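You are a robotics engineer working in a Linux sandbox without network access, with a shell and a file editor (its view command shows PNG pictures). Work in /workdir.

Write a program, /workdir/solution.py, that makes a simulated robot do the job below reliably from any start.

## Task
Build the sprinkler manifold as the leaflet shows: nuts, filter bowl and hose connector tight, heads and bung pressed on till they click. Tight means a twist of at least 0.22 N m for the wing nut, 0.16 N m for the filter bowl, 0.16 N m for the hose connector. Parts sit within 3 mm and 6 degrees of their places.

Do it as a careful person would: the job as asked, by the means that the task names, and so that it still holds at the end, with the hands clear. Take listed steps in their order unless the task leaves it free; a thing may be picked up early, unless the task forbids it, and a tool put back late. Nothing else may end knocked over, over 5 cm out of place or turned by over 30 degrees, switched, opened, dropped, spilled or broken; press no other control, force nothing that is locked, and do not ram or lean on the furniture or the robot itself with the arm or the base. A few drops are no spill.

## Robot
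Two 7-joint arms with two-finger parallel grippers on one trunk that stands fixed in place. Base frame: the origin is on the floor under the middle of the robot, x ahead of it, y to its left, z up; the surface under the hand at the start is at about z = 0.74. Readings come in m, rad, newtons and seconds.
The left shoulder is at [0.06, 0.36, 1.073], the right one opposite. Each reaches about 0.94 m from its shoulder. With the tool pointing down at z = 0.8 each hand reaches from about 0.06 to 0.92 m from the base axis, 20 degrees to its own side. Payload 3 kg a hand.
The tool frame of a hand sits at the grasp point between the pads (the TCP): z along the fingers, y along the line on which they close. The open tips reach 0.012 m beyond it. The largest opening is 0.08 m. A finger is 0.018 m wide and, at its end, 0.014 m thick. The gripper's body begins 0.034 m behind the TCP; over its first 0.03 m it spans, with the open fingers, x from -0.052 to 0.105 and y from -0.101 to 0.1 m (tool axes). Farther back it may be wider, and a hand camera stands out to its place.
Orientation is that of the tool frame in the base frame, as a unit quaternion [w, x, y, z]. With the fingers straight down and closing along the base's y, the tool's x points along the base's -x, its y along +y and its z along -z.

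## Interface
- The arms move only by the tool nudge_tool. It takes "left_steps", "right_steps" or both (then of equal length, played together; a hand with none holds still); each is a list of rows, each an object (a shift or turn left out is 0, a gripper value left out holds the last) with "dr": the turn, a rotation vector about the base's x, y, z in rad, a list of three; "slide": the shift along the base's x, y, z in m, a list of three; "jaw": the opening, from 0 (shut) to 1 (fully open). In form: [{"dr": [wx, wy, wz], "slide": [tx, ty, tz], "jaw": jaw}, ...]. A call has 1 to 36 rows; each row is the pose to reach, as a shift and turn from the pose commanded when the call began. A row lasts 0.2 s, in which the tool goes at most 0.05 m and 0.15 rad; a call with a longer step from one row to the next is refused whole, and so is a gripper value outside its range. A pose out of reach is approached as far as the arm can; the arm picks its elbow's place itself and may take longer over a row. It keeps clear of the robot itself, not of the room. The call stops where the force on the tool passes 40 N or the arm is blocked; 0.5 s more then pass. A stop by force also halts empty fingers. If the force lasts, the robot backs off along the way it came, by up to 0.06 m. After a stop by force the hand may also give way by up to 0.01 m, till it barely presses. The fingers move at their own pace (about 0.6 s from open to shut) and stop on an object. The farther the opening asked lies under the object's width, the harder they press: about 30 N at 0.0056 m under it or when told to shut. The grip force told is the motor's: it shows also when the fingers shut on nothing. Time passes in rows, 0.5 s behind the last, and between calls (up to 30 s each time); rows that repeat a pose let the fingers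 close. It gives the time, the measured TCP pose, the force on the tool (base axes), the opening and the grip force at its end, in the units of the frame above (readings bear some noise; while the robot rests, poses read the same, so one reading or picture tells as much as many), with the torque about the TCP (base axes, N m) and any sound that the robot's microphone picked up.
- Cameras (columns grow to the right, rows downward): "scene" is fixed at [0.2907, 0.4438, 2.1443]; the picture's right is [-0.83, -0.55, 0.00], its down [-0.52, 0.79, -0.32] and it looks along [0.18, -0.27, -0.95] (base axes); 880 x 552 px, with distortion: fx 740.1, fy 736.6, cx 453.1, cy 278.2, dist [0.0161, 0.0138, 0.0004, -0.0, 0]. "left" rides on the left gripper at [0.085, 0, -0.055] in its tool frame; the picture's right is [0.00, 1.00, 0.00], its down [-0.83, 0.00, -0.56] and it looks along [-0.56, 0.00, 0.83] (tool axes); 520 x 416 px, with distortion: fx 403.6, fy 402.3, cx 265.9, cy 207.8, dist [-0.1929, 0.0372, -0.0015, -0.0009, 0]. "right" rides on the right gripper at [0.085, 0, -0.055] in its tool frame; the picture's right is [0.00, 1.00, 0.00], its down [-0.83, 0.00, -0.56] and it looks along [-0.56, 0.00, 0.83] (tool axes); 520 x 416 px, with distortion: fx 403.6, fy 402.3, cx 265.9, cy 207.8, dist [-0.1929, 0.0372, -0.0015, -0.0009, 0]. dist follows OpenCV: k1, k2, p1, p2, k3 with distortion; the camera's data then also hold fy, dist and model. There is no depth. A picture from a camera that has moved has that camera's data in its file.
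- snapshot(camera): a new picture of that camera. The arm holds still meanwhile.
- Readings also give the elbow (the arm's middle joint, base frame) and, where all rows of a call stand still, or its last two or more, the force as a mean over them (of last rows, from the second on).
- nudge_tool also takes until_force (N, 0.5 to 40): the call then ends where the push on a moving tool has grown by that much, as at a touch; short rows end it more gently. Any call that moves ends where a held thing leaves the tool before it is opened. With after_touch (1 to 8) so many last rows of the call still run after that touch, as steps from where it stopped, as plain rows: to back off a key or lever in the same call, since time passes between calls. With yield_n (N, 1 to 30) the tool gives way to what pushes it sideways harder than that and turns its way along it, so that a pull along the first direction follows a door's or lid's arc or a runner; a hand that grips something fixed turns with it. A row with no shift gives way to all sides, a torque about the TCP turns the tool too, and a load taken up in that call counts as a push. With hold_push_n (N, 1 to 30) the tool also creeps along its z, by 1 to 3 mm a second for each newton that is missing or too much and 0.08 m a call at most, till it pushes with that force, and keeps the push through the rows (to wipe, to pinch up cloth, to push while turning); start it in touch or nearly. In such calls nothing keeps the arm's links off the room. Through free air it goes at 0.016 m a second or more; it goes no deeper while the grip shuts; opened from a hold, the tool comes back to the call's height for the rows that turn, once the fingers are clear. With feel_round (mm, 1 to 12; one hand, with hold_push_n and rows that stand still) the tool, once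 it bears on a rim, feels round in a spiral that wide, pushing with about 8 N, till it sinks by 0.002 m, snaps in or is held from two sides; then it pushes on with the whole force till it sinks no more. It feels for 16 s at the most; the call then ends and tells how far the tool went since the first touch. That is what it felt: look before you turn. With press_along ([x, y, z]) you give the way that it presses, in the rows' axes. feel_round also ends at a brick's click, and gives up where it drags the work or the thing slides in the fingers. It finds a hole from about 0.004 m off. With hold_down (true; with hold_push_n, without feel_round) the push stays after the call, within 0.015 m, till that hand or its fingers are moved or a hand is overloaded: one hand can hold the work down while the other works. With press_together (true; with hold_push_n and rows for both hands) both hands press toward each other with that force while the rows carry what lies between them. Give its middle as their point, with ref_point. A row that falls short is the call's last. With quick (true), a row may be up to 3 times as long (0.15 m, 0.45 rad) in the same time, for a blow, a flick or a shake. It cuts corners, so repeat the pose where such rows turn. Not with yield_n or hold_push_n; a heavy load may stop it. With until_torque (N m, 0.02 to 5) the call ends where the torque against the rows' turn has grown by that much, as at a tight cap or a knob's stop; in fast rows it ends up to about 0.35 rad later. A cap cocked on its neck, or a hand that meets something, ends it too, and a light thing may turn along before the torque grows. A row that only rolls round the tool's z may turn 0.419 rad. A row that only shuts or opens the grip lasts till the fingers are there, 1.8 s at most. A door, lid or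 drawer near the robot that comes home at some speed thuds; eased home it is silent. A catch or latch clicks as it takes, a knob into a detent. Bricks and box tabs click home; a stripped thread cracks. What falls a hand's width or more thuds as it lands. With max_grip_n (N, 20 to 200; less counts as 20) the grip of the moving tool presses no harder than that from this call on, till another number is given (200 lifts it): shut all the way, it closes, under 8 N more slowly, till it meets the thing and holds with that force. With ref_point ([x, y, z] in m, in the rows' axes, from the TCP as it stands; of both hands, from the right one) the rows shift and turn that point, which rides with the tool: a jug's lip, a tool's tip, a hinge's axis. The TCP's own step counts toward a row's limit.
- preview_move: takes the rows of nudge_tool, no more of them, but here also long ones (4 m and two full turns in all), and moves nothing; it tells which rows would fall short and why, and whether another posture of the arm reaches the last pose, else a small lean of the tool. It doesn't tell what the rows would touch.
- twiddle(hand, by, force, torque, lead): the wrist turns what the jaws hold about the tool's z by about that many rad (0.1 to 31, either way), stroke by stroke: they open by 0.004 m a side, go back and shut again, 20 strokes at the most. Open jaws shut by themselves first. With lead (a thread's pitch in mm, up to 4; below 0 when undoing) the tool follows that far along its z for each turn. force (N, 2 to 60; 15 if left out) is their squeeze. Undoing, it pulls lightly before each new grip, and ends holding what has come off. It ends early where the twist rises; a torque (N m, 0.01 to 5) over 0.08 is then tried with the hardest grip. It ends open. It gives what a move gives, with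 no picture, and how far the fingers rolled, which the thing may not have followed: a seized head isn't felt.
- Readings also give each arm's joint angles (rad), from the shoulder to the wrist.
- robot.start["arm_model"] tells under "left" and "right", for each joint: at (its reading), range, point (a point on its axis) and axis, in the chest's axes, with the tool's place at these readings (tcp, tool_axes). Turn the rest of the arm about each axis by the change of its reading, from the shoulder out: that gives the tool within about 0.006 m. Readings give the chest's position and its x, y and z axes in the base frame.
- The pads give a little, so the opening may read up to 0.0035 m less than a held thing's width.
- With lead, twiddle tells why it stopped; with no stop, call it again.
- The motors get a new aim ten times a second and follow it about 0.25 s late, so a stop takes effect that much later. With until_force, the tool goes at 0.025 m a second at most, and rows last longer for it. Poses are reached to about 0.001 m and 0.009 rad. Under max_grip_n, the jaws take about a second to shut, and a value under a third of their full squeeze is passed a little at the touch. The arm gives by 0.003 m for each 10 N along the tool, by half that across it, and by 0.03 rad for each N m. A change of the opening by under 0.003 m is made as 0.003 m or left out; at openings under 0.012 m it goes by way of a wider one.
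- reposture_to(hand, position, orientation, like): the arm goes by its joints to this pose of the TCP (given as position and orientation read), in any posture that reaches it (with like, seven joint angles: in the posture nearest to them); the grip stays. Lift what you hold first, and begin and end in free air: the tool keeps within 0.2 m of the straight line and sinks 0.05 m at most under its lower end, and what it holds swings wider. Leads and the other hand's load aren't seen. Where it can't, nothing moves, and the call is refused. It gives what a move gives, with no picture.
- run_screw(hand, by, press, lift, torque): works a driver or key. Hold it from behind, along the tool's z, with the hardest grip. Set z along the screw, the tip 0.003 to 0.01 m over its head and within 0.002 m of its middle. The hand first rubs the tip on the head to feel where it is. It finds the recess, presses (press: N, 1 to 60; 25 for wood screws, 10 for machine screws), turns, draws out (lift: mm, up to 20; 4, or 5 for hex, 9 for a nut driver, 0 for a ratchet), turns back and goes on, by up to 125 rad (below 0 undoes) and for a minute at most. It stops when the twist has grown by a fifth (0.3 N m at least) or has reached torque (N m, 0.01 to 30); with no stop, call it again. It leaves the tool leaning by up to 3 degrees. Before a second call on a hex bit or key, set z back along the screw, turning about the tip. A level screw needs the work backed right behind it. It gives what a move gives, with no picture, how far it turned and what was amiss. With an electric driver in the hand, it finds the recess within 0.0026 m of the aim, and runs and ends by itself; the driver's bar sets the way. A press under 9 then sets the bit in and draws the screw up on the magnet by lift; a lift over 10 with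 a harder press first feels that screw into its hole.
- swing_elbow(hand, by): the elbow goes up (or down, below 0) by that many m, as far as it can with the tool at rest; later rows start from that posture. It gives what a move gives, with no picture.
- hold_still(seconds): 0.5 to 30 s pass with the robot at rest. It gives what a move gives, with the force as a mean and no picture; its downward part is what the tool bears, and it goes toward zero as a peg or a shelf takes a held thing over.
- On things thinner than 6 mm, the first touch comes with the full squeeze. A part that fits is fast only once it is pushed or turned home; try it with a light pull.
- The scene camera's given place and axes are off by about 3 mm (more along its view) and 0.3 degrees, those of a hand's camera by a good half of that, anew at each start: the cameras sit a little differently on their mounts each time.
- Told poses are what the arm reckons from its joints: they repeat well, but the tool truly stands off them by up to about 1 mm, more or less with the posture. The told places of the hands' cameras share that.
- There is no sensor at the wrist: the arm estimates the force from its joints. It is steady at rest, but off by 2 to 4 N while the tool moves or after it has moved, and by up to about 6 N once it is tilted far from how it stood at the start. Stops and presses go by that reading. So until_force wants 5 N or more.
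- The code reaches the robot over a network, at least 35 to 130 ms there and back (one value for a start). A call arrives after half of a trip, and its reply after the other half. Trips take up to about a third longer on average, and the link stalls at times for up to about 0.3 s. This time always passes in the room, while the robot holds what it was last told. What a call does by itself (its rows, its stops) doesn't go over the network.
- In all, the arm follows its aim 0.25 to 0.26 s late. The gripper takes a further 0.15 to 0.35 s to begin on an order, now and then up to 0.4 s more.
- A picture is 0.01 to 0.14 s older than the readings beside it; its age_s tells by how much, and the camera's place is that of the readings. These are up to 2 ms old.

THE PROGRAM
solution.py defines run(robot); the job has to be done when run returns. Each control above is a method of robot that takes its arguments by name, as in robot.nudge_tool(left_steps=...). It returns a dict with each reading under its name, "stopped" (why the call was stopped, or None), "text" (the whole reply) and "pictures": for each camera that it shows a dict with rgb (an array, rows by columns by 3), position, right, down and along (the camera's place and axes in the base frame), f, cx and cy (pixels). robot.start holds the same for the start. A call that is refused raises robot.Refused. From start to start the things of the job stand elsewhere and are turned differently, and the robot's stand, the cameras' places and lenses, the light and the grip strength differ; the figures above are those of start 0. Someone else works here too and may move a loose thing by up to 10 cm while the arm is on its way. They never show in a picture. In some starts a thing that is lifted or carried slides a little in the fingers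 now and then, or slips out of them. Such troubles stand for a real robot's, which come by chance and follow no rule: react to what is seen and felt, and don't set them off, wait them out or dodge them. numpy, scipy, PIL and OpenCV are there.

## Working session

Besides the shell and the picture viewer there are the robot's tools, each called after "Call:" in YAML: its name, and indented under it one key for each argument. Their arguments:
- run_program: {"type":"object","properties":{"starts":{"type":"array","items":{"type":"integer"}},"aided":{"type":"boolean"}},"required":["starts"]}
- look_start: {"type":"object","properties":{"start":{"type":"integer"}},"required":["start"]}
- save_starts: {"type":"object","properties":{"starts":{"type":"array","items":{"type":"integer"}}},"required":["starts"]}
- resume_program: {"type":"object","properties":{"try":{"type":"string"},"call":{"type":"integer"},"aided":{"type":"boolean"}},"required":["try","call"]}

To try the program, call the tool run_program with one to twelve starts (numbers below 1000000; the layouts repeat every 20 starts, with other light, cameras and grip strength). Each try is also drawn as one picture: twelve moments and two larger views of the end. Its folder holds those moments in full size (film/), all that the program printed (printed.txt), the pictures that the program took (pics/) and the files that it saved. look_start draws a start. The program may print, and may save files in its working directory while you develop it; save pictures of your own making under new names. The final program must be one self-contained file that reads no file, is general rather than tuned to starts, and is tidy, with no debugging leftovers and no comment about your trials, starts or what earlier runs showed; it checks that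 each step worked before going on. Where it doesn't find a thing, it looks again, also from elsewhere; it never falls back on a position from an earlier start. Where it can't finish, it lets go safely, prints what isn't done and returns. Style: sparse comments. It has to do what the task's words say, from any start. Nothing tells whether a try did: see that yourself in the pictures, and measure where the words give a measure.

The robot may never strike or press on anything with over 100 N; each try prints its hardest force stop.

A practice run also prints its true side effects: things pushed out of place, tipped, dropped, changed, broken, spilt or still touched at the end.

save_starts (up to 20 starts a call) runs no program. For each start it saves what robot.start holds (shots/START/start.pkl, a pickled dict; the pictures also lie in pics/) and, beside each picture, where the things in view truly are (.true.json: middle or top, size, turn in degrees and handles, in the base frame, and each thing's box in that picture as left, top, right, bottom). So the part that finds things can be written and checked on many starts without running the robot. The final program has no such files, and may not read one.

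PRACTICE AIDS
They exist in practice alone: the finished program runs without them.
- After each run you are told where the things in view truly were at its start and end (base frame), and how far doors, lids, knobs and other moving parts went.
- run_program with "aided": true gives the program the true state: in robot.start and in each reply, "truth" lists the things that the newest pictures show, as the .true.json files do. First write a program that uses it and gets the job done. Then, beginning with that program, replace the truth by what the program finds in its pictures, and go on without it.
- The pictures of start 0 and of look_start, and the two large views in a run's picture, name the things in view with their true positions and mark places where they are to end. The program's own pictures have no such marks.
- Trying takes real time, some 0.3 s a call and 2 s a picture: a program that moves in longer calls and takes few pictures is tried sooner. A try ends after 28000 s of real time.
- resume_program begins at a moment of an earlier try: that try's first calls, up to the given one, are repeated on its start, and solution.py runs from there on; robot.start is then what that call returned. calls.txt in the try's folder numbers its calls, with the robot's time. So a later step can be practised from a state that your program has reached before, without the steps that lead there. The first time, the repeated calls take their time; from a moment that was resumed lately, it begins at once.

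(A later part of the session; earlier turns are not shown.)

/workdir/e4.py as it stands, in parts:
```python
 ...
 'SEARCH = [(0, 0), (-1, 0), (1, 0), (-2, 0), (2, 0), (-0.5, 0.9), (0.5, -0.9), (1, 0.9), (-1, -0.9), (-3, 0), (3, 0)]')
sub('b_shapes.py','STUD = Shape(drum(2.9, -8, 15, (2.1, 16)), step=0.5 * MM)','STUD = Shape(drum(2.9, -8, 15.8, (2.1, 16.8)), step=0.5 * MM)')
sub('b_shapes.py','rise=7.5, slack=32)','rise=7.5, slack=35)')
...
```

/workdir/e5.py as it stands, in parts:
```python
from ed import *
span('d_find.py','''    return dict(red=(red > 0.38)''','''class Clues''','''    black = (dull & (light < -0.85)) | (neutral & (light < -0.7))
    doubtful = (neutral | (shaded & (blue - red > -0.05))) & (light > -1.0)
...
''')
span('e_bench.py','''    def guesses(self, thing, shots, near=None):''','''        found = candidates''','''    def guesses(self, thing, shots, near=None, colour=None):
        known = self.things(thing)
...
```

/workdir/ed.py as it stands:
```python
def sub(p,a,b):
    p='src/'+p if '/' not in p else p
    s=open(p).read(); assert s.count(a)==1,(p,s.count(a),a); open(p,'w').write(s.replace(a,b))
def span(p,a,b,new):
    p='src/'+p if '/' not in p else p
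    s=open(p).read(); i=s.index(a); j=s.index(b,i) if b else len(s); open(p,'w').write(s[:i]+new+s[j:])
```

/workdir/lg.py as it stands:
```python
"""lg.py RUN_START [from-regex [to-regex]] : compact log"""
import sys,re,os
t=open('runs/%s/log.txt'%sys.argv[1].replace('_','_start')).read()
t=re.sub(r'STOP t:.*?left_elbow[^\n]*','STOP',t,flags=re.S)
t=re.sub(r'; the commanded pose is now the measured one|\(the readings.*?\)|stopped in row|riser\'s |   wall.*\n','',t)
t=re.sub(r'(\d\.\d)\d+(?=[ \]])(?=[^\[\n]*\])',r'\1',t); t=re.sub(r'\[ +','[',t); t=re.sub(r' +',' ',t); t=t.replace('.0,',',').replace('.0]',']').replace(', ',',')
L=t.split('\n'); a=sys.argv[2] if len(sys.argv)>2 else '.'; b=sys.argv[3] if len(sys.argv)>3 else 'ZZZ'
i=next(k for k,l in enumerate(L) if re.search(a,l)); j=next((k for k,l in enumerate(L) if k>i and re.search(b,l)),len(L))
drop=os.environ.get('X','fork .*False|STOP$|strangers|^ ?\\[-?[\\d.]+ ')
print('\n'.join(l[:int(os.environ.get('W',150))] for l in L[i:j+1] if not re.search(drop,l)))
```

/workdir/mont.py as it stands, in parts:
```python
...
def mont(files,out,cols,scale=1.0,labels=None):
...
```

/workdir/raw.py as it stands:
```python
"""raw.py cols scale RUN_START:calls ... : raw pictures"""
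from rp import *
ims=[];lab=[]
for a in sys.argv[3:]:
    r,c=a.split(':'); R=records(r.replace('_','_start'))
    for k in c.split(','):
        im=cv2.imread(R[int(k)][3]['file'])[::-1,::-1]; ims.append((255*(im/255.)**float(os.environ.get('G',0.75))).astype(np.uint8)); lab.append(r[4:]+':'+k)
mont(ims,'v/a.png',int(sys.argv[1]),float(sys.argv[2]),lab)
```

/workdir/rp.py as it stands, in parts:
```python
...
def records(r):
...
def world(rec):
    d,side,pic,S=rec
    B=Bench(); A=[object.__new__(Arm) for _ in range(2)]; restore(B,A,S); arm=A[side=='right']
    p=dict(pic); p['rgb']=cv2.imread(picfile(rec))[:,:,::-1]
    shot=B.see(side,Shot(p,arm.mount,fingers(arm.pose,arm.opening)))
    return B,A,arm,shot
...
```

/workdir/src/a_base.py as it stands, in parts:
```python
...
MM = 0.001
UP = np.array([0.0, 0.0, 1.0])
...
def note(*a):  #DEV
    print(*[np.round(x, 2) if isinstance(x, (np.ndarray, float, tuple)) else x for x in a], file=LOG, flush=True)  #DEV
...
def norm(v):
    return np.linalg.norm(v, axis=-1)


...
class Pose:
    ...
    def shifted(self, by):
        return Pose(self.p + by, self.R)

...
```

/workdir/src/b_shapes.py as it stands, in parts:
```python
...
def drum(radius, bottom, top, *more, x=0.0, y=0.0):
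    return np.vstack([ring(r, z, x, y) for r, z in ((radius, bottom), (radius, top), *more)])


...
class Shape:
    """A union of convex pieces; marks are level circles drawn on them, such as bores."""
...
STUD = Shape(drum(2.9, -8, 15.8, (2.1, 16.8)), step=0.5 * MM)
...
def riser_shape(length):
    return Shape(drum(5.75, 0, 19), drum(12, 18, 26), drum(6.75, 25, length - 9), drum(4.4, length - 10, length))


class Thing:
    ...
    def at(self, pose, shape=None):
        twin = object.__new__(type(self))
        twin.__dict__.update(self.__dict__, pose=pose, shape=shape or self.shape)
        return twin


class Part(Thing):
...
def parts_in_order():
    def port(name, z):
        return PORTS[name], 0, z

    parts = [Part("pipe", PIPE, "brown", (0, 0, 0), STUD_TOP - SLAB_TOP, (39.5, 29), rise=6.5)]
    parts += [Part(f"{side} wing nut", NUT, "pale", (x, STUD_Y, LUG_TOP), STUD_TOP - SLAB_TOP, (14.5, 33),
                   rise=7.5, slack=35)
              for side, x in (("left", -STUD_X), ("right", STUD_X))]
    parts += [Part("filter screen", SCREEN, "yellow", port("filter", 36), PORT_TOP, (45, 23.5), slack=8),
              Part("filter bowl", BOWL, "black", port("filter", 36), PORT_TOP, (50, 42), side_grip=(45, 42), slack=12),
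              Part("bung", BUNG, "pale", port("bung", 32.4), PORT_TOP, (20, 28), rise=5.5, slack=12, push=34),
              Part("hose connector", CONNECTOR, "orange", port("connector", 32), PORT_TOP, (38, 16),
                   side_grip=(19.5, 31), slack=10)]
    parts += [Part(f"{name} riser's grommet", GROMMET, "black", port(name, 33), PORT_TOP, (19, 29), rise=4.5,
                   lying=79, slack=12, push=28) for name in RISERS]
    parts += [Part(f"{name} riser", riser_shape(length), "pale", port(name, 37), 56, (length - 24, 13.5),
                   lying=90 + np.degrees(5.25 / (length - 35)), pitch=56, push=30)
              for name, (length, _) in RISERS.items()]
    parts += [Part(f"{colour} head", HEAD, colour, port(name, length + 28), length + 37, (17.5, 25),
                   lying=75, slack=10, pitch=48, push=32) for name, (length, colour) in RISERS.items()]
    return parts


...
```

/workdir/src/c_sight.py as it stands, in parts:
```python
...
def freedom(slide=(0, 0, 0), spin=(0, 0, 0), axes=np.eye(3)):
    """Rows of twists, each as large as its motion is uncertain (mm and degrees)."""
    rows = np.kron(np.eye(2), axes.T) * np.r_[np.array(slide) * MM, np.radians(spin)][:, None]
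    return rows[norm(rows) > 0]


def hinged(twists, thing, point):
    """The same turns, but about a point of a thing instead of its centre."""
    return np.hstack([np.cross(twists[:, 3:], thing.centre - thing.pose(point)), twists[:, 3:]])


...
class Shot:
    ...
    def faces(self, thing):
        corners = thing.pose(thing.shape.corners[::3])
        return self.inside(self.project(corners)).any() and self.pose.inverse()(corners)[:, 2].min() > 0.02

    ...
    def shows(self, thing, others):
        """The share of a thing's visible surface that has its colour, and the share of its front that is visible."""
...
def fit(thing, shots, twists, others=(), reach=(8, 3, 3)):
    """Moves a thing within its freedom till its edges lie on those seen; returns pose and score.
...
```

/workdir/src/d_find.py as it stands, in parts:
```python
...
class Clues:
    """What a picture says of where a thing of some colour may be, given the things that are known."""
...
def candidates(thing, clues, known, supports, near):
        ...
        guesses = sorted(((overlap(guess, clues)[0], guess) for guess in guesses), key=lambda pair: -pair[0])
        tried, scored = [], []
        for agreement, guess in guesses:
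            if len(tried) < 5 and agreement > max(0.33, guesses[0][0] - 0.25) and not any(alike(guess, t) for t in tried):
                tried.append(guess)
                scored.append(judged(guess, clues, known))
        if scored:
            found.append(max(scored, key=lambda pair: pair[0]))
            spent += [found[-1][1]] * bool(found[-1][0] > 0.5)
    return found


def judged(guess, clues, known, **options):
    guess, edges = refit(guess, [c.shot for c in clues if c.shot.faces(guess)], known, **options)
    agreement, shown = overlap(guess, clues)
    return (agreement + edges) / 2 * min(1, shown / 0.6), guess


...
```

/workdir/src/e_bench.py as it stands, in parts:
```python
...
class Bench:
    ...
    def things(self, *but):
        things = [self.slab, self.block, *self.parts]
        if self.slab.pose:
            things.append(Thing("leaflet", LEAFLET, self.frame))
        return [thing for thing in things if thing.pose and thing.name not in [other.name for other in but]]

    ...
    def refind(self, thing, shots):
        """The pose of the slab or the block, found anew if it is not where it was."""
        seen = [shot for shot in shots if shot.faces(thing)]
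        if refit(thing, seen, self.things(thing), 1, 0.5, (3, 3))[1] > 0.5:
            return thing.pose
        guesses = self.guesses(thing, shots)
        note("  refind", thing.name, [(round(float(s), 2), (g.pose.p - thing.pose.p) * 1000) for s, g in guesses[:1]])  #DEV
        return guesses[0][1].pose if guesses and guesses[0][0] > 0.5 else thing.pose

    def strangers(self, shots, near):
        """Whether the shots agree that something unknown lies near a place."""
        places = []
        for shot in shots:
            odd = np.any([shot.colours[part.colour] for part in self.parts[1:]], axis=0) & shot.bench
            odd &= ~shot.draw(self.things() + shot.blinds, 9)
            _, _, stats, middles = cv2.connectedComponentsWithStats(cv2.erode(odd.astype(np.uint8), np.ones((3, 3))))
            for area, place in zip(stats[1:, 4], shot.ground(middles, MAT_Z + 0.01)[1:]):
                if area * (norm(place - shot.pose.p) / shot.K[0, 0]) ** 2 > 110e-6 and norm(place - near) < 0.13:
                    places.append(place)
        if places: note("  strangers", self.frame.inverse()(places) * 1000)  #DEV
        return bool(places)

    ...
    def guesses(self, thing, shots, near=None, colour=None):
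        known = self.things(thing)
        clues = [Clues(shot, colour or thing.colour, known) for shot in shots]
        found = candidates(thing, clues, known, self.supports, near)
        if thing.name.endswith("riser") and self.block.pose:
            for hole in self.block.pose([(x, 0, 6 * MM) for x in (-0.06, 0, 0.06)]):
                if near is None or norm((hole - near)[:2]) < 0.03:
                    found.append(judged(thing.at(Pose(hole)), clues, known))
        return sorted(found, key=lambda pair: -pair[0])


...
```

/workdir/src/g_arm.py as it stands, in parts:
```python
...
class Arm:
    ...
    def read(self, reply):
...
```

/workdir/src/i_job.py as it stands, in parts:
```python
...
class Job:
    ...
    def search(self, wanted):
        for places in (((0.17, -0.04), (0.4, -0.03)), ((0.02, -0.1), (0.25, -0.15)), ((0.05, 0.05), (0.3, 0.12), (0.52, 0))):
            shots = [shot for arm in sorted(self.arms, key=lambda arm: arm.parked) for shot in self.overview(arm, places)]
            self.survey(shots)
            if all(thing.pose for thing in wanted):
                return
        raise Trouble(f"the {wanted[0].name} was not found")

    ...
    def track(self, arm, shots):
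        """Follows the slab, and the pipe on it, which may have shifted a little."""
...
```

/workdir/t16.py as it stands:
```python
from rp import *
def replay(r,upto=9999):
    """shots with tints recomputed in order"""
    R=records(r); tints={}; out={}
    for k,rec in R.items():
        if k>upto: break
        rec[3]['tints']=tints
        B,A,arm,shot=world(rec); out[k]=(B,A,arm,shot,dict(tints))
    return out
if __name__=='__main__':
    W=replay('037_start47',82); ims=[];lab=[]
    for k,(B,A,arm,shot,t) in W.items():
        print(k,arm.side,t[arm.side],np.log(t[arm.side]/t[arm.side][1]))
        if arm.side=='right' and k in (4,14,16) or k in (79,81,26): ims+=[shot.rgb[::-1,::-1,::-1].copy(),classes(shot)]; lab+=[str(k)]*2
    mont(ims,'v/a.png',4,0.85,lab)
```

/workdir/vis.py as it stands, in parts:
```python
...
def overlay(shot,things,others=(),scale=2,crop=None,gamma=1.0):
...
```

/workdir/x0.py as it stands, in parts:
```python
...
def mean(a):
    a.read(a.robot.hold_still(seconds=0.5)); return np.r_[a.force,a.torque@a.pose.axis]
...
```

View /workdir/v/a.png

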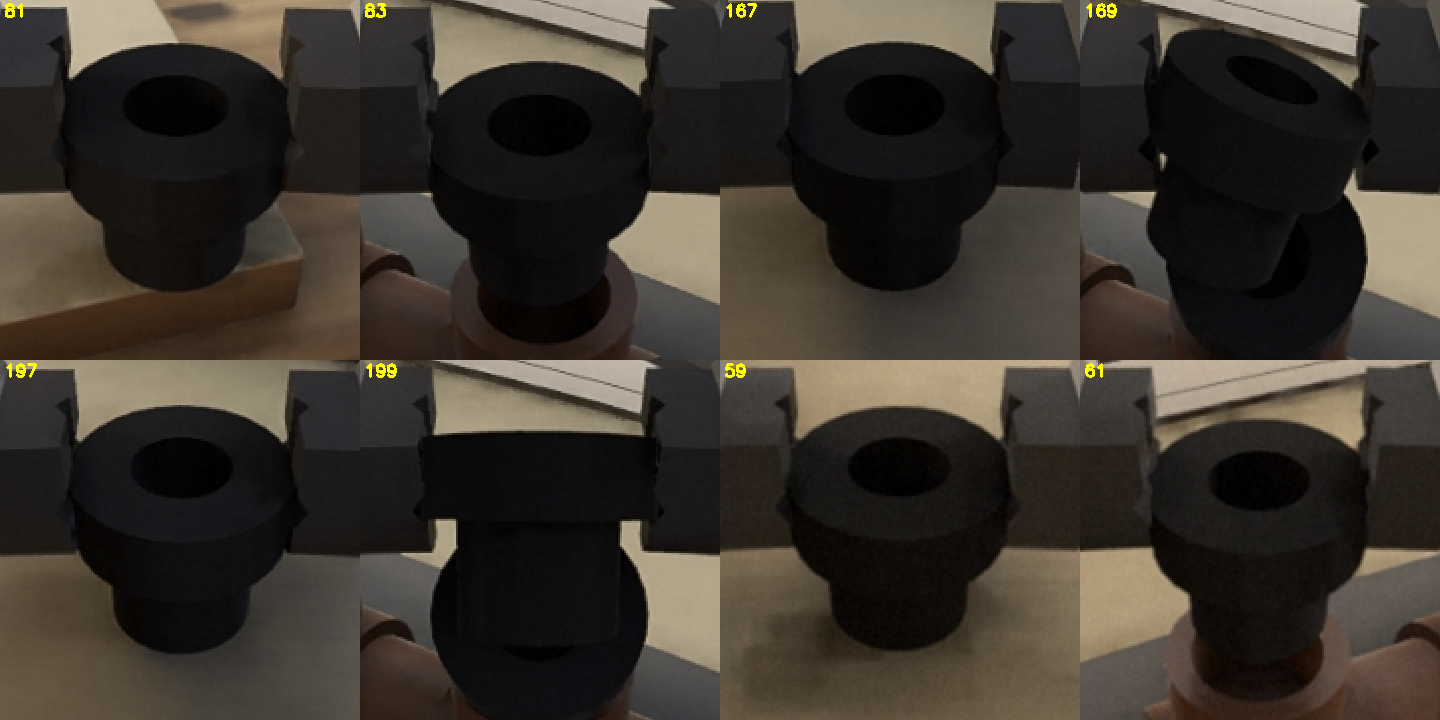

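```bash
cd /workdir && X='strangers|inspect|hover|survey' python3 lg.py 038_69 '== medium grommet' | cut -c1-170 | head -50; grep -a -A22 "STOP" runs/038_start69/log.txt | grep -a -E "force|position|opening|STOP" | cut -c1-120 | head -30; python3 lg.py 038_75 '== short riser call' | cut -c1-140 | head -60
```

```text
== medium grommet call 204 t 398.6 cpu 38
!! the medium grommet is not where it was call 209
 [85.9 -118.1 10. ]]
 move medium grommet right 28/-30 120/37 4.7 False 12
[240] picked 0.63 26.2 [0.5 -0.2 0.7]
 set down True -5.51
 move medium grommet right 30/0 15/0 8.43 True 0
[255] picked 0.64 24.8 [-0.2 0.0 -0.2]
[257] hold 0.48 [0.8 0.0 0.5] 0.56 [1.1 0.0 0.4] -0.66 [1. 0.8]
 push 7 7.9/13 [0.4 -0.5]
[263] seen 0.77 1.0 [0.1 -0.3 10.8] 1.92 t 501.2
 STOP
!! the right arm was stopped: 31 (right hand): the force on the tool passed its limit at 43 N call 266
[271][272] seen 0.91 0.84 [-0.0 0.0 0.7] 2.03 t 517.0
 STOP
!! the right arm was stopped: 19 (right hand): the force on the tool passed its limit at 103 N call 274
[279][280] seen 0.9 0.84 [0.0 -0.0 0.8] 2.18 t 530.7
 pressed -0.65
[285] seen 0.9 0.84 [-0.1 -0.1 1] 2.56 t 540.4
== long grommet call 285 t 540.4 cpu 44
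 move long grommet right 15/-10 165/-10 7.34 True 0
[295] picked 0.68 26.2 [0.6 0.0 -0.4]
[297] hold 0.63 [-0.0 -0.0 -0] 0.64 [0.5 -0.0 -0.6 ] -0.11 [1. 0.8]
 push 7 7.2/13 [0.7 0.1]
[303] seen 0.8 0.95 [0.0 0.3 10.6] 2.68 t 570.2
 pressed -0.46
[309] seen 0.89 0.84 [-0.0 -0.0 -0.1] 2.6 t 587.1
== short riser call 309 t 587.1 cpu 46
 move short riser right 0/0 30/0 8.64 True 0
[319] picked 0.72 13.8 [-0.3 0.3 0.1]
[321] hold 0.76 [-0.1 -0.2 -0] 0.77 [-0.4 -0.2 0] -0.2 [0.6 0.7]
 push 7 -8.2/19 [-0.1 0.5]
[326] hold 0.75 [-1.4 0.0 -0.1] 0.76 [-1.4 0.0 -0.1] -1.12 [0.6 0.7]
 offset [-1 0]
 push 7 -2.7/19 [0.5 -0.5]
[331] hold 0.76 [-0.7 -0.2 -0.1] 0.76 [-0.6 -0.1 -0.1] -0.47 [0.6 0.7]
 offset [1 0]
 push 7 -0.9/19 [0.7 -0.4]
 push 13 18.1/19 [0.1 -0.3]
 push 20 18.8/19 [0.2 -0.8]
 push 27 18.9/19 [1.0 -1]
[340] track 0.67 [-0.0 -1.1 -0] -0.48
 seen 0.72 0.83 [-0.0 -0.0 0.7] 1.88 t 640.8
== medium riser call 340 t 640.8 cpu 48
 move medium riser right 45/0 15/0 8.59 True 0
[351] picked 0.75 13.6 [-0.3 -0.1 -0.2]
[353] hold 0.73 [-0.0 0.1 -0] 0.73 [-0.0 0.1 -0] 0.01 [0.6 0.8]
 push 7 2.5/19 [0.7 0]
 push 13 4.5/19 [0.7 0]
 push 20 18.7/19 [1.8 0.4]
  STOP t: 511.1
left_position: [0.4999, 0.4799, 1.1002]
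left_force: [0.5, -0.8, -0.1]
left_opening: 0.0798
left_gripper_force: 0.2
!! the right arm was stopped: stopped in row 31 (right hand): the force on the tool passed its limit at 43 N (the readin
  STOP t: 525.5
left_position: [0.4998, 0.4799, 1.1002]
left_force: [-0.1, -0.4, -0.4]
left_opening: 0.0798
left_gripper_force: 0.0
!! the right arm was stopped: stopped in row 19 (right hand): the force on the tool passed its limit at 103 N (the readi
== short riser call 183 t 400.2 cpu 33
[185][187] inspect short riser [(0.78,0,0,[277,-197,40])]
 move short riser left -45/0 -15/0 8.49 True 0
[189] hover 0.74 [0.6 1. ] [0.1 0.4 -0]
[193] picked 0.75 13.6 [-1.2 0.0 -1]
[195] hold 0.78 [0.0 -0.1 0] 0.78 [0.1 -0.1 0.1] 0.1 [0.5 0.7]
 push 7 3.5/19 [0.5 -0.3]
 push 13 5.5/19 [0.3 0.3]
 push 20 18.7/19 [0.3 0.1]
 push 27 18.8/19 [0.4 -0]
[204] seen 0.77 0.72 [-0.0 -0.0 1.4] -0.55 t 443.9
 pressed 0.56
[210] seen 0.77 0.68 [-0.0 -0.1 1.1] -0.51 t 455.1
== medium riser call 210 t 455.1 cpu 35
!! the right arm was stopped: it fell short call 215
!!CRASH pped}")
<run_path>.Trouble: the right arm was stopped: it fell short

During handling of the above exception,another exception occurred:

Traceback (most recent call last):
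 File "exp",line 14,in experiment
 File "solution.py",line 1850,in mount
 self.recover()
 ~~~~~~~~~~~~^^
 File "solution.py",line 1831,in recover
 arm.rise(0.03)
 ~~~~~~~~^^^^^^
 File "solution.py",line 1035,in rise
 return self.move(moved(self.at,by * UP),**options)
 ~~~~~~~~~^^^^^^^^^^^^^^^^^^^^^^^^^^^^^^^^^^^^
 File "solution.py",line 1031,in move
 raise Trouble(f"the {self.side} arm was stopped: {self.stopped}")
<run_path>.Trouble: the right arm was stopped: it fell short
```

```bash
cd /workdir && ls runs | grep -E "^03[0-6]" | tr '\n' ' '; python3 lg.py 031_3 '== short grommet' | head -20; python3 lg.py 032_3 | head -30
```

```text
030_start3 031_start3 032_start3 033_start3 034_start3 035_start3 036_start3 == short grommet call 536 t 1160.6 cpu 8
[539][541] inspect short grommet [(0.9,0,0,[290,-195,11])]
 move short grommet left -60/0 -45/0 8.71 True 0
[544] hover 0.84 [1. 1.] [0.1 -0.2 0]
[548] picked 0.84 24.7 [-0.1 -0.1 0.1]
[550] hold 0.46 [-0.1 -0.0 -0] 0.6 [-3.6 0.3 1.3] -1.84 [0.9 0.7]
 lag [0.0 0.0 0.1]
 push 7 -2.37 [0.3 -0.4] [0 0] [0.2 0.7 1. ]
 push 13 -2.44 [0.3 -0.4] [0 0] [-1.4 0.1 0.9]
[557] seen 0.28 0.7 [0.0 -0.0 5.2] -5.24 t 1205.8
!! the short grommet is not in its place call 557
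[561][563] inspect short grommet [(0.9,0,0,[448,-88,11])]
 move short grommet right -15/-10 30/-10 7.4 True 0
[565] hover 0.87 [1. 1.] [-0.0 -0.1 0. ]
[569] picked 0.87 25.9 [-0.2 0.2 -0.3]
[571] hold 0.11 [0.0 -0.0 0] 0.28 [4.2 -0.1 3.8] 4.63 [0.9 0.8]
!! the short grommet does not sit right in the hand call 571
 set down False -6.63
[580][582] inspect short grommet [(0.69,79,40,[61,-123,14])]
 move short grommet left -139/10 -120/-57 4.13 False 12
[50][52] inspect left wing nut [(0.75,90,-20,[-295,-191,7])]
STATE 90 0
```

```bash
cd /workdir && grep -n "jaws(" runs/031_start3/solution.py | head -5; ls runs/021*/ ; grep -n -i -B2 -A25 "grommet" runs/021*/printed.txt | cut -c1-160 | head -70; ./py raw.py 3 0.9 031_3:548,550,557
```

```text
998:    def jaws(self, opening, **options):
1003:        self.jaws(opening)
1460:        arm.jaws(26 * MM if part.shape is GROMMET and not grasp.endwise else 0, max_grip_n=22 if part.shape is SCREEN else 45)
1651:        arm.jaws(0.04)
1667:            arm.jaws(0, max_grip_n=32)
calls.txt
film.png
printed.txt
solution.py
state.pkl
25-[{'name': 'flushing bung', 'centre': [0.632, -0.15, 0.822], 'size': [0.029, 0.029, 0.026], 'yaw': -118.0, 'tilt': 0, 'foot_top_z': [0.809, 0.835]}]
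26-  room 8.0 -10.0
27:rubber grommet 0.85 [ 450.36 -402.37   -0.5    -4.      0.      0.  ]
28-  opening 17.8
29-  rel 0.29 [-0.35  1.78 27.2 ]
30-  room 1.0 35.0
31-  pipe 0.69 [645.11  -9.71  24.89 -95.41  -0.11  -0.83]
32-  exact [-0.28 -0.87  0.69] 0.17 -0.03
33-  F 5 z [90.77 -0.18 45.18] [0.2 1.6 1.6]
34-  F 12 z [90.    0.67 40.3 ] [ 0.2 -0.4  1.3]
35-  F 20 z [90.1   1.87 31.21] [1.6 1.  0.9]
36-  F 30 z [90.24  1.54 31.21] [2.4 1.2 0.2]
37-[[0.811, 0.834], [0.752, 0.775], [0.752, 0.775]]
38-  room 8.0 35.0
39-medium riser 0.72 [ 660.2  -248.42    6.    -95.      0.      0.  ]
40-  opening 13.7
41-  rel 0.7 [-1.45 -0.66 77.59]
42-  room 8.0 5.0
43-  pipe 0.69 [645.24  -9.92  24.89 -95.44  -0.11  -0.83]
44-  exact [-1.15 -0.33  0.3 ] 0.04 0.01
45-  F 5 z [90.94 -0.51 55.49] [-1.   0.  -0.6]
46-  F 12 z [90.28  0.26 52.21] [ 0.   0.5 -0.9]
47-  F 20 z [89.8  0.5 37.1] [-0.1 -0.3  1.2]
48-  F 30 z [89.61  1.09 37.02] [1.1 1.4 1.6]
49-[{'name': 'medium riser', 'centre': [0.638, -0.099, 0.864], 'size': [0.024, 0.024, 0.1], 'yaw': -130.0, 'tilt': 0, 'foot_top_z': [0.814, 0.914]}]
50-  room 8.0 5.0
51-blue sprinkler head 0.73 [ 700.23 -442.33    0.   -123.      0.      0.  ]
52-  opening 24.2
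```

View /workdir/v/a.png

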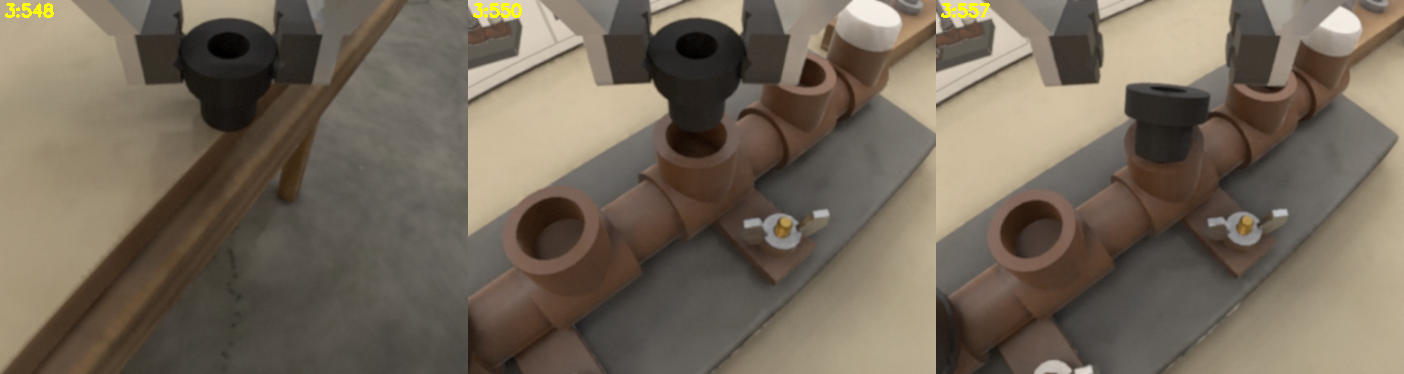

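```bash
cd /workdir && cat > t21.py <<'EOF'
from rp import *
import re
for d in sorted(glob.glob('runs/038_*'))+['runs/035_start3']:
    r=d[5:]; R=records(r); part=None; last=None
    for l in open(d+'/log.txt'):
        m=re.findall(r'\[(\d+)\]',l[:40])
        if m: last=int(m[-1])
        m=re.search(r'== (.*) call',l)
        if m: part=m.group(1)
        if ' seen ' in l and part.endswith('riser'):
            B,A,arm,shot=world(R[last]); p=next(q for q in B.parts if q.name==part)
            J=object.__new__(Job); J.bench,J.arms=B,A; J.track(arm,[shot])
            goal,others=B.goal(p),B.things(p); out=[]
            L=p.shape.height*1000
            for shape in (p.shape,Shape(drum(5.75, 0, 19), drum(12, 18, 26), drum(6.75, 25, L - 9), drum(4.4, L - 10, L-1.2,(3.4,L)))):
              for lean in (0,1.5):
                q=p.at(goal,shape)
                tw=np.vstack([freedom((0,0,2)),*([hinged(freedom(spin=(lean,lean,0)),q,[0,0,0.012])] if lean else []),freedom((.3,.3,0))])
                pose,sc=max([fit(q.at(goal.shifted(k*MM*UP)),[shot],tw,others,(9,3,3)) for k in (0,3,6,10)],key=lambda x:x[1])
                out.append('%.2f z%.1f t%.1f'%(sc,(pose.p-goal.p)[2]*1000,pose.tilt))
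            print(r[9:],last,part[:5],' | '.join(out))
EOF
./py t21.py 2>&1 | grep -v track
```

```text
69 340 short 0.72 z0.7 t0.0 | 0.71 z1.4 t1.0 | 0.76 z1.3 t0.0 | 0.76 z2.2 t1.1
69 362 mediu 0.72 z1.7 t0.0 | 0.72 z1.2 t0.3 | 0.77 z2.1 t0.0 | 0.77 z2.9 t0.7
69 368 mediu 0.72 z2.1 t0.0 | 0.71 z2.4 t0.3 | 0.72 z2.3 t0.0 | 0.72 z1.5 t0.6
69 372 mediu 0.79 z1.6 t0.0 | 0.83 z1.4 t0.4 | 0.81 z2.3 t0.0 | 0.83 z1.6 t0.6
69 377 mediu 0.67 z2.1 t0.0 | 0.69 z2.4 t0.4 | 0.71 z2.2 t0.0 | 0.72 z2.7 t0.2
69 381 mediu 0.77 z1.5 t0.0 | 0.82 z1.3 t0.5 | 0.79 z1.9 t0.0 | 0.82 z1.5 t0.6
71 141 short 0.70 z1.7 t0.0 | 0.73 z2.1 t0.4 | 0.78 z2.1 t0.0 | 0.81 z1.7 t0.5
71 147 short 0.70 z2.1 t0.0 | 0.76 z3.2 t1.0 | 0.72 z2.5 t0.0 | 0.78 z2.2 t0.8
71 151 short 0.71 z2.0 t0.0 | 0.79 z2.7 t1.1 | 0.71 z3.1 t0.0 | 0.81 z2.9 t0.9
71 156 short 0.70 z2.5 t0.0 | 0.76 z2.8 t0.6 | 0.74 z2.9 t0.0 | 0.77 z2.9 t0.5
71 160 short 0.71 z2.0 t0.0 | 0.80 z2.6 t1.0 | 0.72 z2.5 t0.0 | 0.80 z2.7 t0.9
71 165 short 0.69 z2.0 t0.0 | 0.75 z2.8 t0.7 | 0.73 z3.0 t0.0 | 0.76 z2.9 t0.6
71 169 short 0.70 z1.7 t0.0 | 0.77 z2.4 t0.9 | 0.73 z2.5 t0.0 | 0.79 z2.7 t0.8
71 174 short 0.71 z2.0 t0.0 | 0.76 z2.8 t0.6 | 0.76 z2.4 t0.0 | 0.77 z2.9 t0.5
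71 178 short 0.72 z1.7 t0.0 | 0.77 z1.7 t0.7 | 0.74 z2.4 t0.0 | 0.77 z1.8 t0.8
71 183 short 0.70 z2.2 t0.0 | 0.73 z2.7 t0.6 | 0.73 z2.9 t0.0 | 0.74 z2.0 t0.5
71 187 short 0.73 z1.7 t0.0 | 0.78 z2.5 t0.9 | 0.76 z2.1 t0.0 | 0.77 z1.8 t0.7
71 192 short 0.70 z1.9 t0.0 | 0.74 z2.8 t0.7 | 0.74 z2.7 t0.0 | 0.76 z3.0 t0.5
71 214 mediu 0.70 z2.2 t0.0 | 0.74 z1.2 t1.0 | 0.71 z3.0 t0.0 | 0.79 z1.4 t1.4
71 220 mediu 0.50 z2.6 t0.0 | 0.72 z2.2 t1.1 | 0.50 z2.4 t0.0 | 0.73 z2.5 t1.1
71 224 mediu 0.46 z2.2 t0.0 | 0.77 z2.0 t1.4 | 0.45 z1.8 t0.0 | 0.77 z2.2 t1.3
71 229 mediu 0.49 z3.3 t0.0 | 0.72 z2.3 t1.2 | 0.47 z2.2 t0.0 | 0.75 z1.4 t1.6
71 233 mediu 0.47 z2.3 t0.0 | 0.78 z1.1 t1.6 | 0.45 z2.3 t0.0 | 0.82 z2.2 t1.5
71 238 mediu 0.52 z2.7 t0.0 | 0.75 z1.3 t1.4 | 0.52 z2.3 t0.0 | 0.77 z2.6 t1.1
71 242 mediu 0.48 z2.2 t0.0 | 0.78 z1.2 t1.6 | 0.47 z2.0 t0.0 | 0.82 z2.4 t1.4
71 247 mediu 0.47 z2.5 t0.0 | 0.73 z2.3 t1.2 | 0.47 z2.0 t0.0 | 0.76 z1.5 t1.6
71 251 mediu 0.46 z2.7 t0.0 | 0.76 z1.1 t1.6 | 0.44 z2.4 t0.0 | 0.80 z1.3 t1.7
71 256 mediu 0.45 z2.8 t0.0 | 0.74 z2.5 t1.4 | 0.44 z2.6 t0.0 | 0.76 z2.7 t1.5
71 260 mediu 0.45 z2.8 t0.0 | 0.79 z1.1 t1.8 | 0.44 z2.7 t0.0 | 0.82 z2.3 t1.8
71 265 mediu 0.48 z3.0 t0.0 | 0.79 z1.6 t1.7 | 0.47 z3.1 t0.0 | 0.79 z1.9 t1.9
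71 287 long  0.70 z1.8 t0.0 | 0.71 z1.0 t0.7 | 0.73 z2.5 t0.0 | 0.78 z1.3 t1.0
71 293 long  0.66 z2.8 t0.0 | 0.74 z2.1 t0.5 | 0.70 z2.5 t0.0 | 0.77 z2.3 t0.6
71 297 long  0.51 z1.5 t0.0 | 0.81 z1.2 t1.4 | 0.49 z1.3 t0.0 | 0.84 z1.2 t1.3
71 302 long  0.67 z2.2 t0.0 | 0.75 z1.0 t0.8 | 0.71 z2.6 t0.0 | 0.77 z2.3 t0.6
71 306 long  0.54 z1.2 t0.0 | 0.80 z1.0 t1.3 | 0.51 z1.1 t0.0 | 0.84 z1.1 t1.2
75 204 short 0.77 z1.4 t0.0 | 0.77 z1.5 t0.1 | 0.85 z1.0 t0.0 | 0.86 z1.0 t0.0
75 210 short 0.77 z1.2 t0.0 | 0.80 z2.6 t1.2 | 0.81 z1.5 t0.0 | 0.82 z1.9 t0.5
3 662 mediu 0.65 z-1.4 t0.0 | 0.68 z2.0 t1.1 | 0.69 z-0.8 t0.0 | 0.70 z2.2 t0.9
3 683 long  0.71 z0.9 t0.0 | 0.69 z1.6 t0.3 | 0.74 z1.5 t0.0 | 0.75 z1.0 t0.4
```

```bash
cd /workdir && cat > t22.py <<'EOF'
from rp import *
ims=[]
for r,k,part in (('038_start71',151,'short riser'),('038_start69',372,'medium riser'),('038_start75',204,'short riser')):
    B,A,arm,shot=world(records(r)[k]); p=next(q for q in B.parts if q.name==part)
    J=object.__new__(Job); J.bench,J.arms=B,A; J.track(arm,[shot])
    goal,others=B.goal(p),B.things(p)
    q=p.at(goal); q.pose=fit(q,[shot],hinged(freedom(spin=(1.5,1.5,0)),q,[0,0,0.012]),others,(9,3,3))[0]
    ims.append(overlay(shot,[q]+[t for t in others if 'grommet' in t.name or t.name=='pipe'],scale=4,crop=110,gamma=0.7)[:,180:-180])
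mont(ims,'v/a.png',3,1,['']*3)
EOF
./py t22.py
```

```text
(no output)
```

View /workdir/v/a.png

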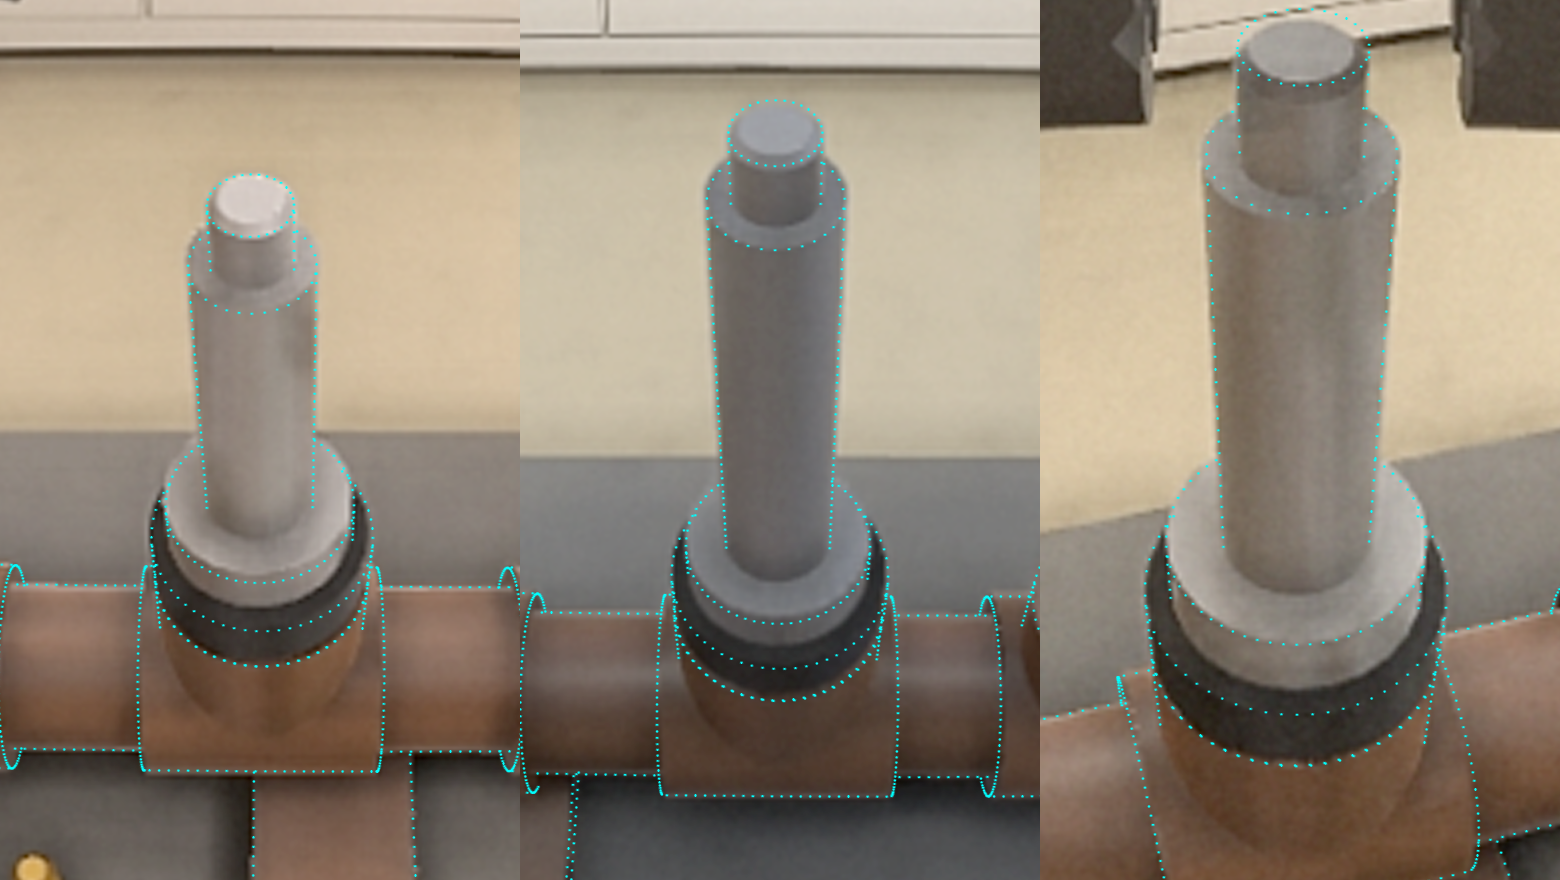

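```bash
cd /workdir && cat > t21.py <<'EOF'
from rp import *
import re
cases=[]
for d in sorted(glob.glob('runs/038_*'))+['runs/035_start3']:
    r=d[5:]; R=records(r); part=None; last=None; n={}
    for l in open(d+'/log.txt'):
        m=re.findall(r'\[(\d+)\]',l[:40])
        if m: last=int(m[-1])
        m=re.search(r'== (.*) call',l)
        if m: part=m.group(1)
        kind='seen' if ' seen ' in l else 'hold' if ' hold ' in l else None
        if kind and part.endswith('riser'):
            n[kind,part]=n.get((kind,part),0)+1
            if n[kind,part]>3: continue
            B,A,arm,shot=world(R[last]); p=next(q for q in B.parts if q.name==part)
            J=object.__new__(Job); J.bench,J.arms=B,A; J.track(arm,[shot])
            cases.append((kind,B,arm,shot,p))
def sh(L,a,b,c): return Shape(drum(5.75, 0, a+1), drum(12, a, b), drum(6.75, b-1, L - c), drum(4.4, L - 11, L-1.0,(3.6,L)))
for a,b,c in ((18,26,9),(19,26,9),(19,27,9),(20,27,9),(20,28,9),(19,27,8),(19,27,10),(19.5,27.5,8.5)):
    S={};H=[];Z=[]
    for kind,B,arm,shot,p in cases:
        L=round(p.shape.height*1000); shape=S.setdefault(L,sh(L,a,b,c)); others=B.things(p)
        if kind=='hold':
            q=p.at(arm.pose*arm.hold,shape); H.append(fit(q,[shot],freedom((1,1,1),(1,1,1)),others,(5,3,3))[1])
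        else:
            goal=B.goal(p); q=p.at(goal,shape)
            tw=np.vstack([freedom((0,0,2)),hinged(freedom(spin=(1.5,1.5,0)),q,[0,0,0.012]),freedom((.3,.3,0))])
            pose,sc=max([fit(q.at(goal.shifted(k*MM*UP)),[shot],tw,others,(9,3,3)) for k in (0,3,6)],key=lambda x:x[1])
            Z.append((sc,(pose.p-goal.p)[2]*1000))
    Z=np.array(Z); print(a,b,c,'hold %.3f'%np.mean(H),'seen %.3f'%Z[:,0].mean(),Z[:,1].round(1))
EOF
./py t21.py 2>&1 | grep -v track
```

```text
Traceback (most recent call last):
  File "/workdir/t21.py", line 12, in <module>
    if kind and part.endswith('riser'):
                ^^^^^^^^^^^^^
AttributeError: 'NoneType' object has no attribute 'endswith'
```

```bash
cd /workdir && sed -i "s/part=None; last/part=''; last/" t21.py && ./py t21.py 2>&1 | grep -v track
```

```text
18 26 9 hold 0.751 seen 0.775 [1.  1.5 1.4 1.6 1.6 2.1 2.8 1.3 1.3 1.2 1.2 1.3 1.2 1.  1.8 3.9 0.9]
19 26 9 hold 0.715 seen 0.770 [0.7 1.3 1.2 1.3 1.3 2.5 2.6 1.1 2.2 1.9 1.  1.1 1.  1.1 0.8 2.  0.7]
19 27 9 hold 0.710 seen 0.769 [1.  1.  1.1 1.1 1.  1.5 1.4 0.8 0.8 0.7 0.7 0.8 0.7 0.3 0.4 1.9 0.5]
20 27 9 hold 0.662 seen 0.764 [0.1 0.7 0.8 0.9 1.1 1.2 1.2 0.5 0.6 0.5 0.5 0.6 1.2 0.  1.  3.6 0.3]
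20 28 9 hold 0.653 seen 0.752 [-0.1  0.5  0.7  0.6  0.4  0.9  0.8  0.3  0.3  0.2  0.2  0.3  0.9 -0.3 -0.2  3.5 -0. ]
19 27 8 hold 0.742 seen 0.739 [1.1 1.  1.  1.  0.9 1.4 2.2 0.9 1.9 0.7 0.8 0.8 0.7 0.2 1.2 1.8 0.5]
19 27 10 hold 0.686 seen 0.736 [0.3 0.9 1.  1.1 1.  1.4 1.4 0.8 0.8 0.7 0.7 0.7 1.4 0.2 0.4 0.1 0.4]
19.5 27.5 8.5 hold 0.697 seen 0.754 [ 0.2  0.9  0.9  0.8  0.7  1.2  1.1  0.6  0.6  0.4  0.6  0.6  0.5 -0.   0.1  3.6  0.3]
```

```bash
cd /workdir && cat > e7.py <<'EOF'
from ed import *
sub('b_shapes.py','''drum(6.75, 25, length - 9), drum(4.4, length - 10, length))''','''drum(6.75, 25, length - 8.5),
                 drum(4.4, length - 10, length - 1, (3.6, length)))''')
sub('b_shapes.py','port(name, 37), 56,','port(name, 38), 56,')
sub('b_shapes.py','port(name, length + 28), length + 37,','port(name, length + 29), length + 38,')
sub('d_find.py','bool(found[-1][0] > 0.5)','bool(found[-1][0] > 0.5 and thing.shape.radius < 0.08)')
span('e_bench.py','        seen = [shot for shot in shots if shot.faces(thing)]','    def strangers','''        known = self.things(thing)
        score, _ = judged(thing, [Clues(shot, thing.colour, known) for shot in shots], known, slide=1, spin=0.5)
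        better = [guess for other, guess in self.guesses(thing, shots) if other > max(0.5, score + 0.04)]
        if better or score < 0.6: note("  refind", thing.name, score, [(g.pose.p - thing.pose.p) * 1000 for g in better[:1]])  #DEV
        return better[0].pose if better else thing.pose

''')
EOF
python3 e7.py && cat vis.py | head -20 && cat > t23.py <<'EOF'
from t16 import *
import re
for d in sorted(glob.glob('runs/03[78]_*')):
    r=d[5:]; txt=open(d+'/log.txt').read()
    W=replay(r,4); B=W[4][0]; shots=[W[k][3] for k in (2,4)]; t0=time.time()
    g=B.guesses(B.slab,shots); t1=time.time()-t0
    m=re.search(r'\[(\d+)\] +seen',txt); k=int(m.group(1))
    B,A,arm,shot=world(records(r)[k]); out=[]
    for nut in B.parts[1:3]:
        stud=Thing('stud',STUD,B.goal(nut),'yellow'); others=B.things(B.slab)
        pose,sc=fit(stud,[shot],freedom((.7,.7,0)),others)
        out+=[round(sc,2),*np.round(shot.shows(stud.at(pose),others),2), round(shot.shows(Thing('s',STUD,pose,'orange'),others)[0],2)]
    print(r[9:],'%.1fs'%t1,[(round(float(s),2),round(norm(x.pose.p-B.slab.pose.p)*1000)) for s,x in g[:4]],np.array(out))
EOF
./py t23.py
```

```text
from dev import *
import time
for _f in sorted(glob.glob('src/[a-y]_*.py')): exec(compile(open(_f).read(),_f,'exec'))
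def mkshot(x,mount=None):
    p=dict(x['pic']); p['rgb']=cv2.imread(x['file'])[:,:,::-1]
    return Shot(p,mount or Pose(),fingers(Pose(x['p'],x['R']),x['open']))
def tname(n):
    for k,v in (('grommet','rubber grommet'),('nut','wing nut'),('bung','flushing bung'),('pipe','manifold pipe'),('slab','mounting slab')):
        if n.endswith(k): return v
    return n.replace(' head',' sprinkler head')
def overlay(shot,things,others=(),scale=2,crop=None,gamma=1.0):
    im=cv2.resize(shot.rgb[:,:,::-1],None,fx=scale,fy=scale,interpolation=cv2.INTER_CUBIC)
    if gamma!=1: im=(255*(im/255.)**gamma).astype(np.uint8)
    for t in things:
        _,px,_=shot.contour(t,[o for o in list(things)+list(others) if o is not t])
        for p in px: cv2.circle(im,tuple((((p+0.5)*scale-0.5)*8).round().astype(int)),5,(255,255,0),-1,cv2.LINE_AA,3)
    if crop:
        c=(shot.project(things[0].centre)*scale).astype(int); h=crop*scale
        im=cv2.copyMakeBorder(im,2*h,2*h,2*h,2*h,cv2.BORDER_CONSTANT); c=c.clip(-h,np.array(shot.size)*scale+h)+2*h; im=im[c[1]-h:c[1]+h,c[0]-h:c[0]+h]
    return im[::-1,::-1].copy()
40 2.9s [(0.8, 2), (0.8, 1), (0.37, 321), (0.37, 232)] [0.8  0.94 0.67 0.   0.76 0.75 0.66 0.02]
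41 3.3s [(0.71, 4), (0.69, 3), (0.68, 1), (0.67, 4)] [0.81 0.7  0.67 0.14 0.84 0.27 0.66 0.42]
42 4.0s [(0.77, 1), (0.77, 1), (0.77, 1), (0.72, 3)] [0.8  0.94 0.72 0.   0.75 0.48 0.71 0.19]
47 4.5s [(0.84, 1), (0.83, 1), (0.83, 2), (0.83, 0)] [0.83 0.94 0.67 0.   0.85 0.45 0.66 0.34]
49 3.0s [(0.82, 3), (0.81, 3), (0.6, 11), (0.58, 244)] [0.79 0.83 0.67 0.01 0.77 0.46 0.66 0.32]
51 2.9s [(0.68, 2), (0.68, 1), (0.62, 9), (0.59, 5)] [0.84 0.87 0.66 0.04 0.83 0.66 0.66 0.16]
54 2.8s [(0.82, 5), (0.82, 5), (0.82, 6), (0.58, 241)] [0.84 0.7  0.66 0.16 0.84 0.43 0.66 0.36]
57 2.5s [(0.74, 1), (0.7, 4), (0.66, 2), (0.61, 1)] [0.81 0.69 0.67 0.13 0.8  0.36 0.66 0.36]
60 3.1s [(0.72, 5), (0.71, 4), (0.64, 7), (0.48, 328)] [0.79 0.94 0.67 0.02 0.79 0.7  0.66 0.15]
61 3.4s [(0.78, 1), (0.78, 1), (0.78, 1), (0.76, 1)] [0.81 0.84 0.67 0.03 0.83 0.5  0.66 0.12]
64 2.8s [(0.83, 2), (0.83, 2), (0.82, 2), (0.58, 245)] [0.81 0.81 0.72 0.1  0.79 0.35 0.71 0.47]
65 3.5s [(0.87, 1), (0.87, 1), (0.86, 1), (0.6, 62)] [0.83 0.99 0.67 0.01 0.78 0.81 0.66 0.  ]
69 3.6s [(0.81, 1), (0.81, 1), (0.81, 2), (0.66, 18)] [0.75 0.72 0.71 0.15 0.78 0.22 0.66 0.7 ]
70 2.1s [(0.85, 2), (0.85, 2), (0.85, 2), (0.64, 35)] [0.83 0.75 0.67 0.07 0.81 0.64 0.66 0.08]
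71 2.9s [(0.78, 40), (0.78, 40), (0.62, 40), (0.61, 7)] [0.2  0.   0.66 0.   0.32 0.   0.66 0.  ]
72 3.1s [(0.83, 3), (0.82, 3), (0.64, 31), (0.58, 244)] [0.83 0.72 0.66 0.04 0.8  0.5  0.66 0.33]
74 3.5s [(0.72, 4), (0.71, 2), (0.6, 11), (0.56, 233)] [0.89 0.85 0.72 0.04 0.85 0.66 0.72 0.03]
75 2.9s [(0.82, 0), (0.78, 2), (0.67, 26), (0.53, 91)] [0.8  0.82 0.67 0.08 0.82 0.22 0.66 0.58]
77 2.6s [(0.8, 4), (0.8, 4), (0.8, 4), (0.8, 5)] [0.86 0.83 0.67 0.03 0.83 0.31 0.67 0.35]
80 4.0s [(0.77, 2), (0.76, 1), (0.74, 2), (0.69, 3)] [0.83 0.94 0.67 0.03 0.75 0.75 0.66 0.05]
```

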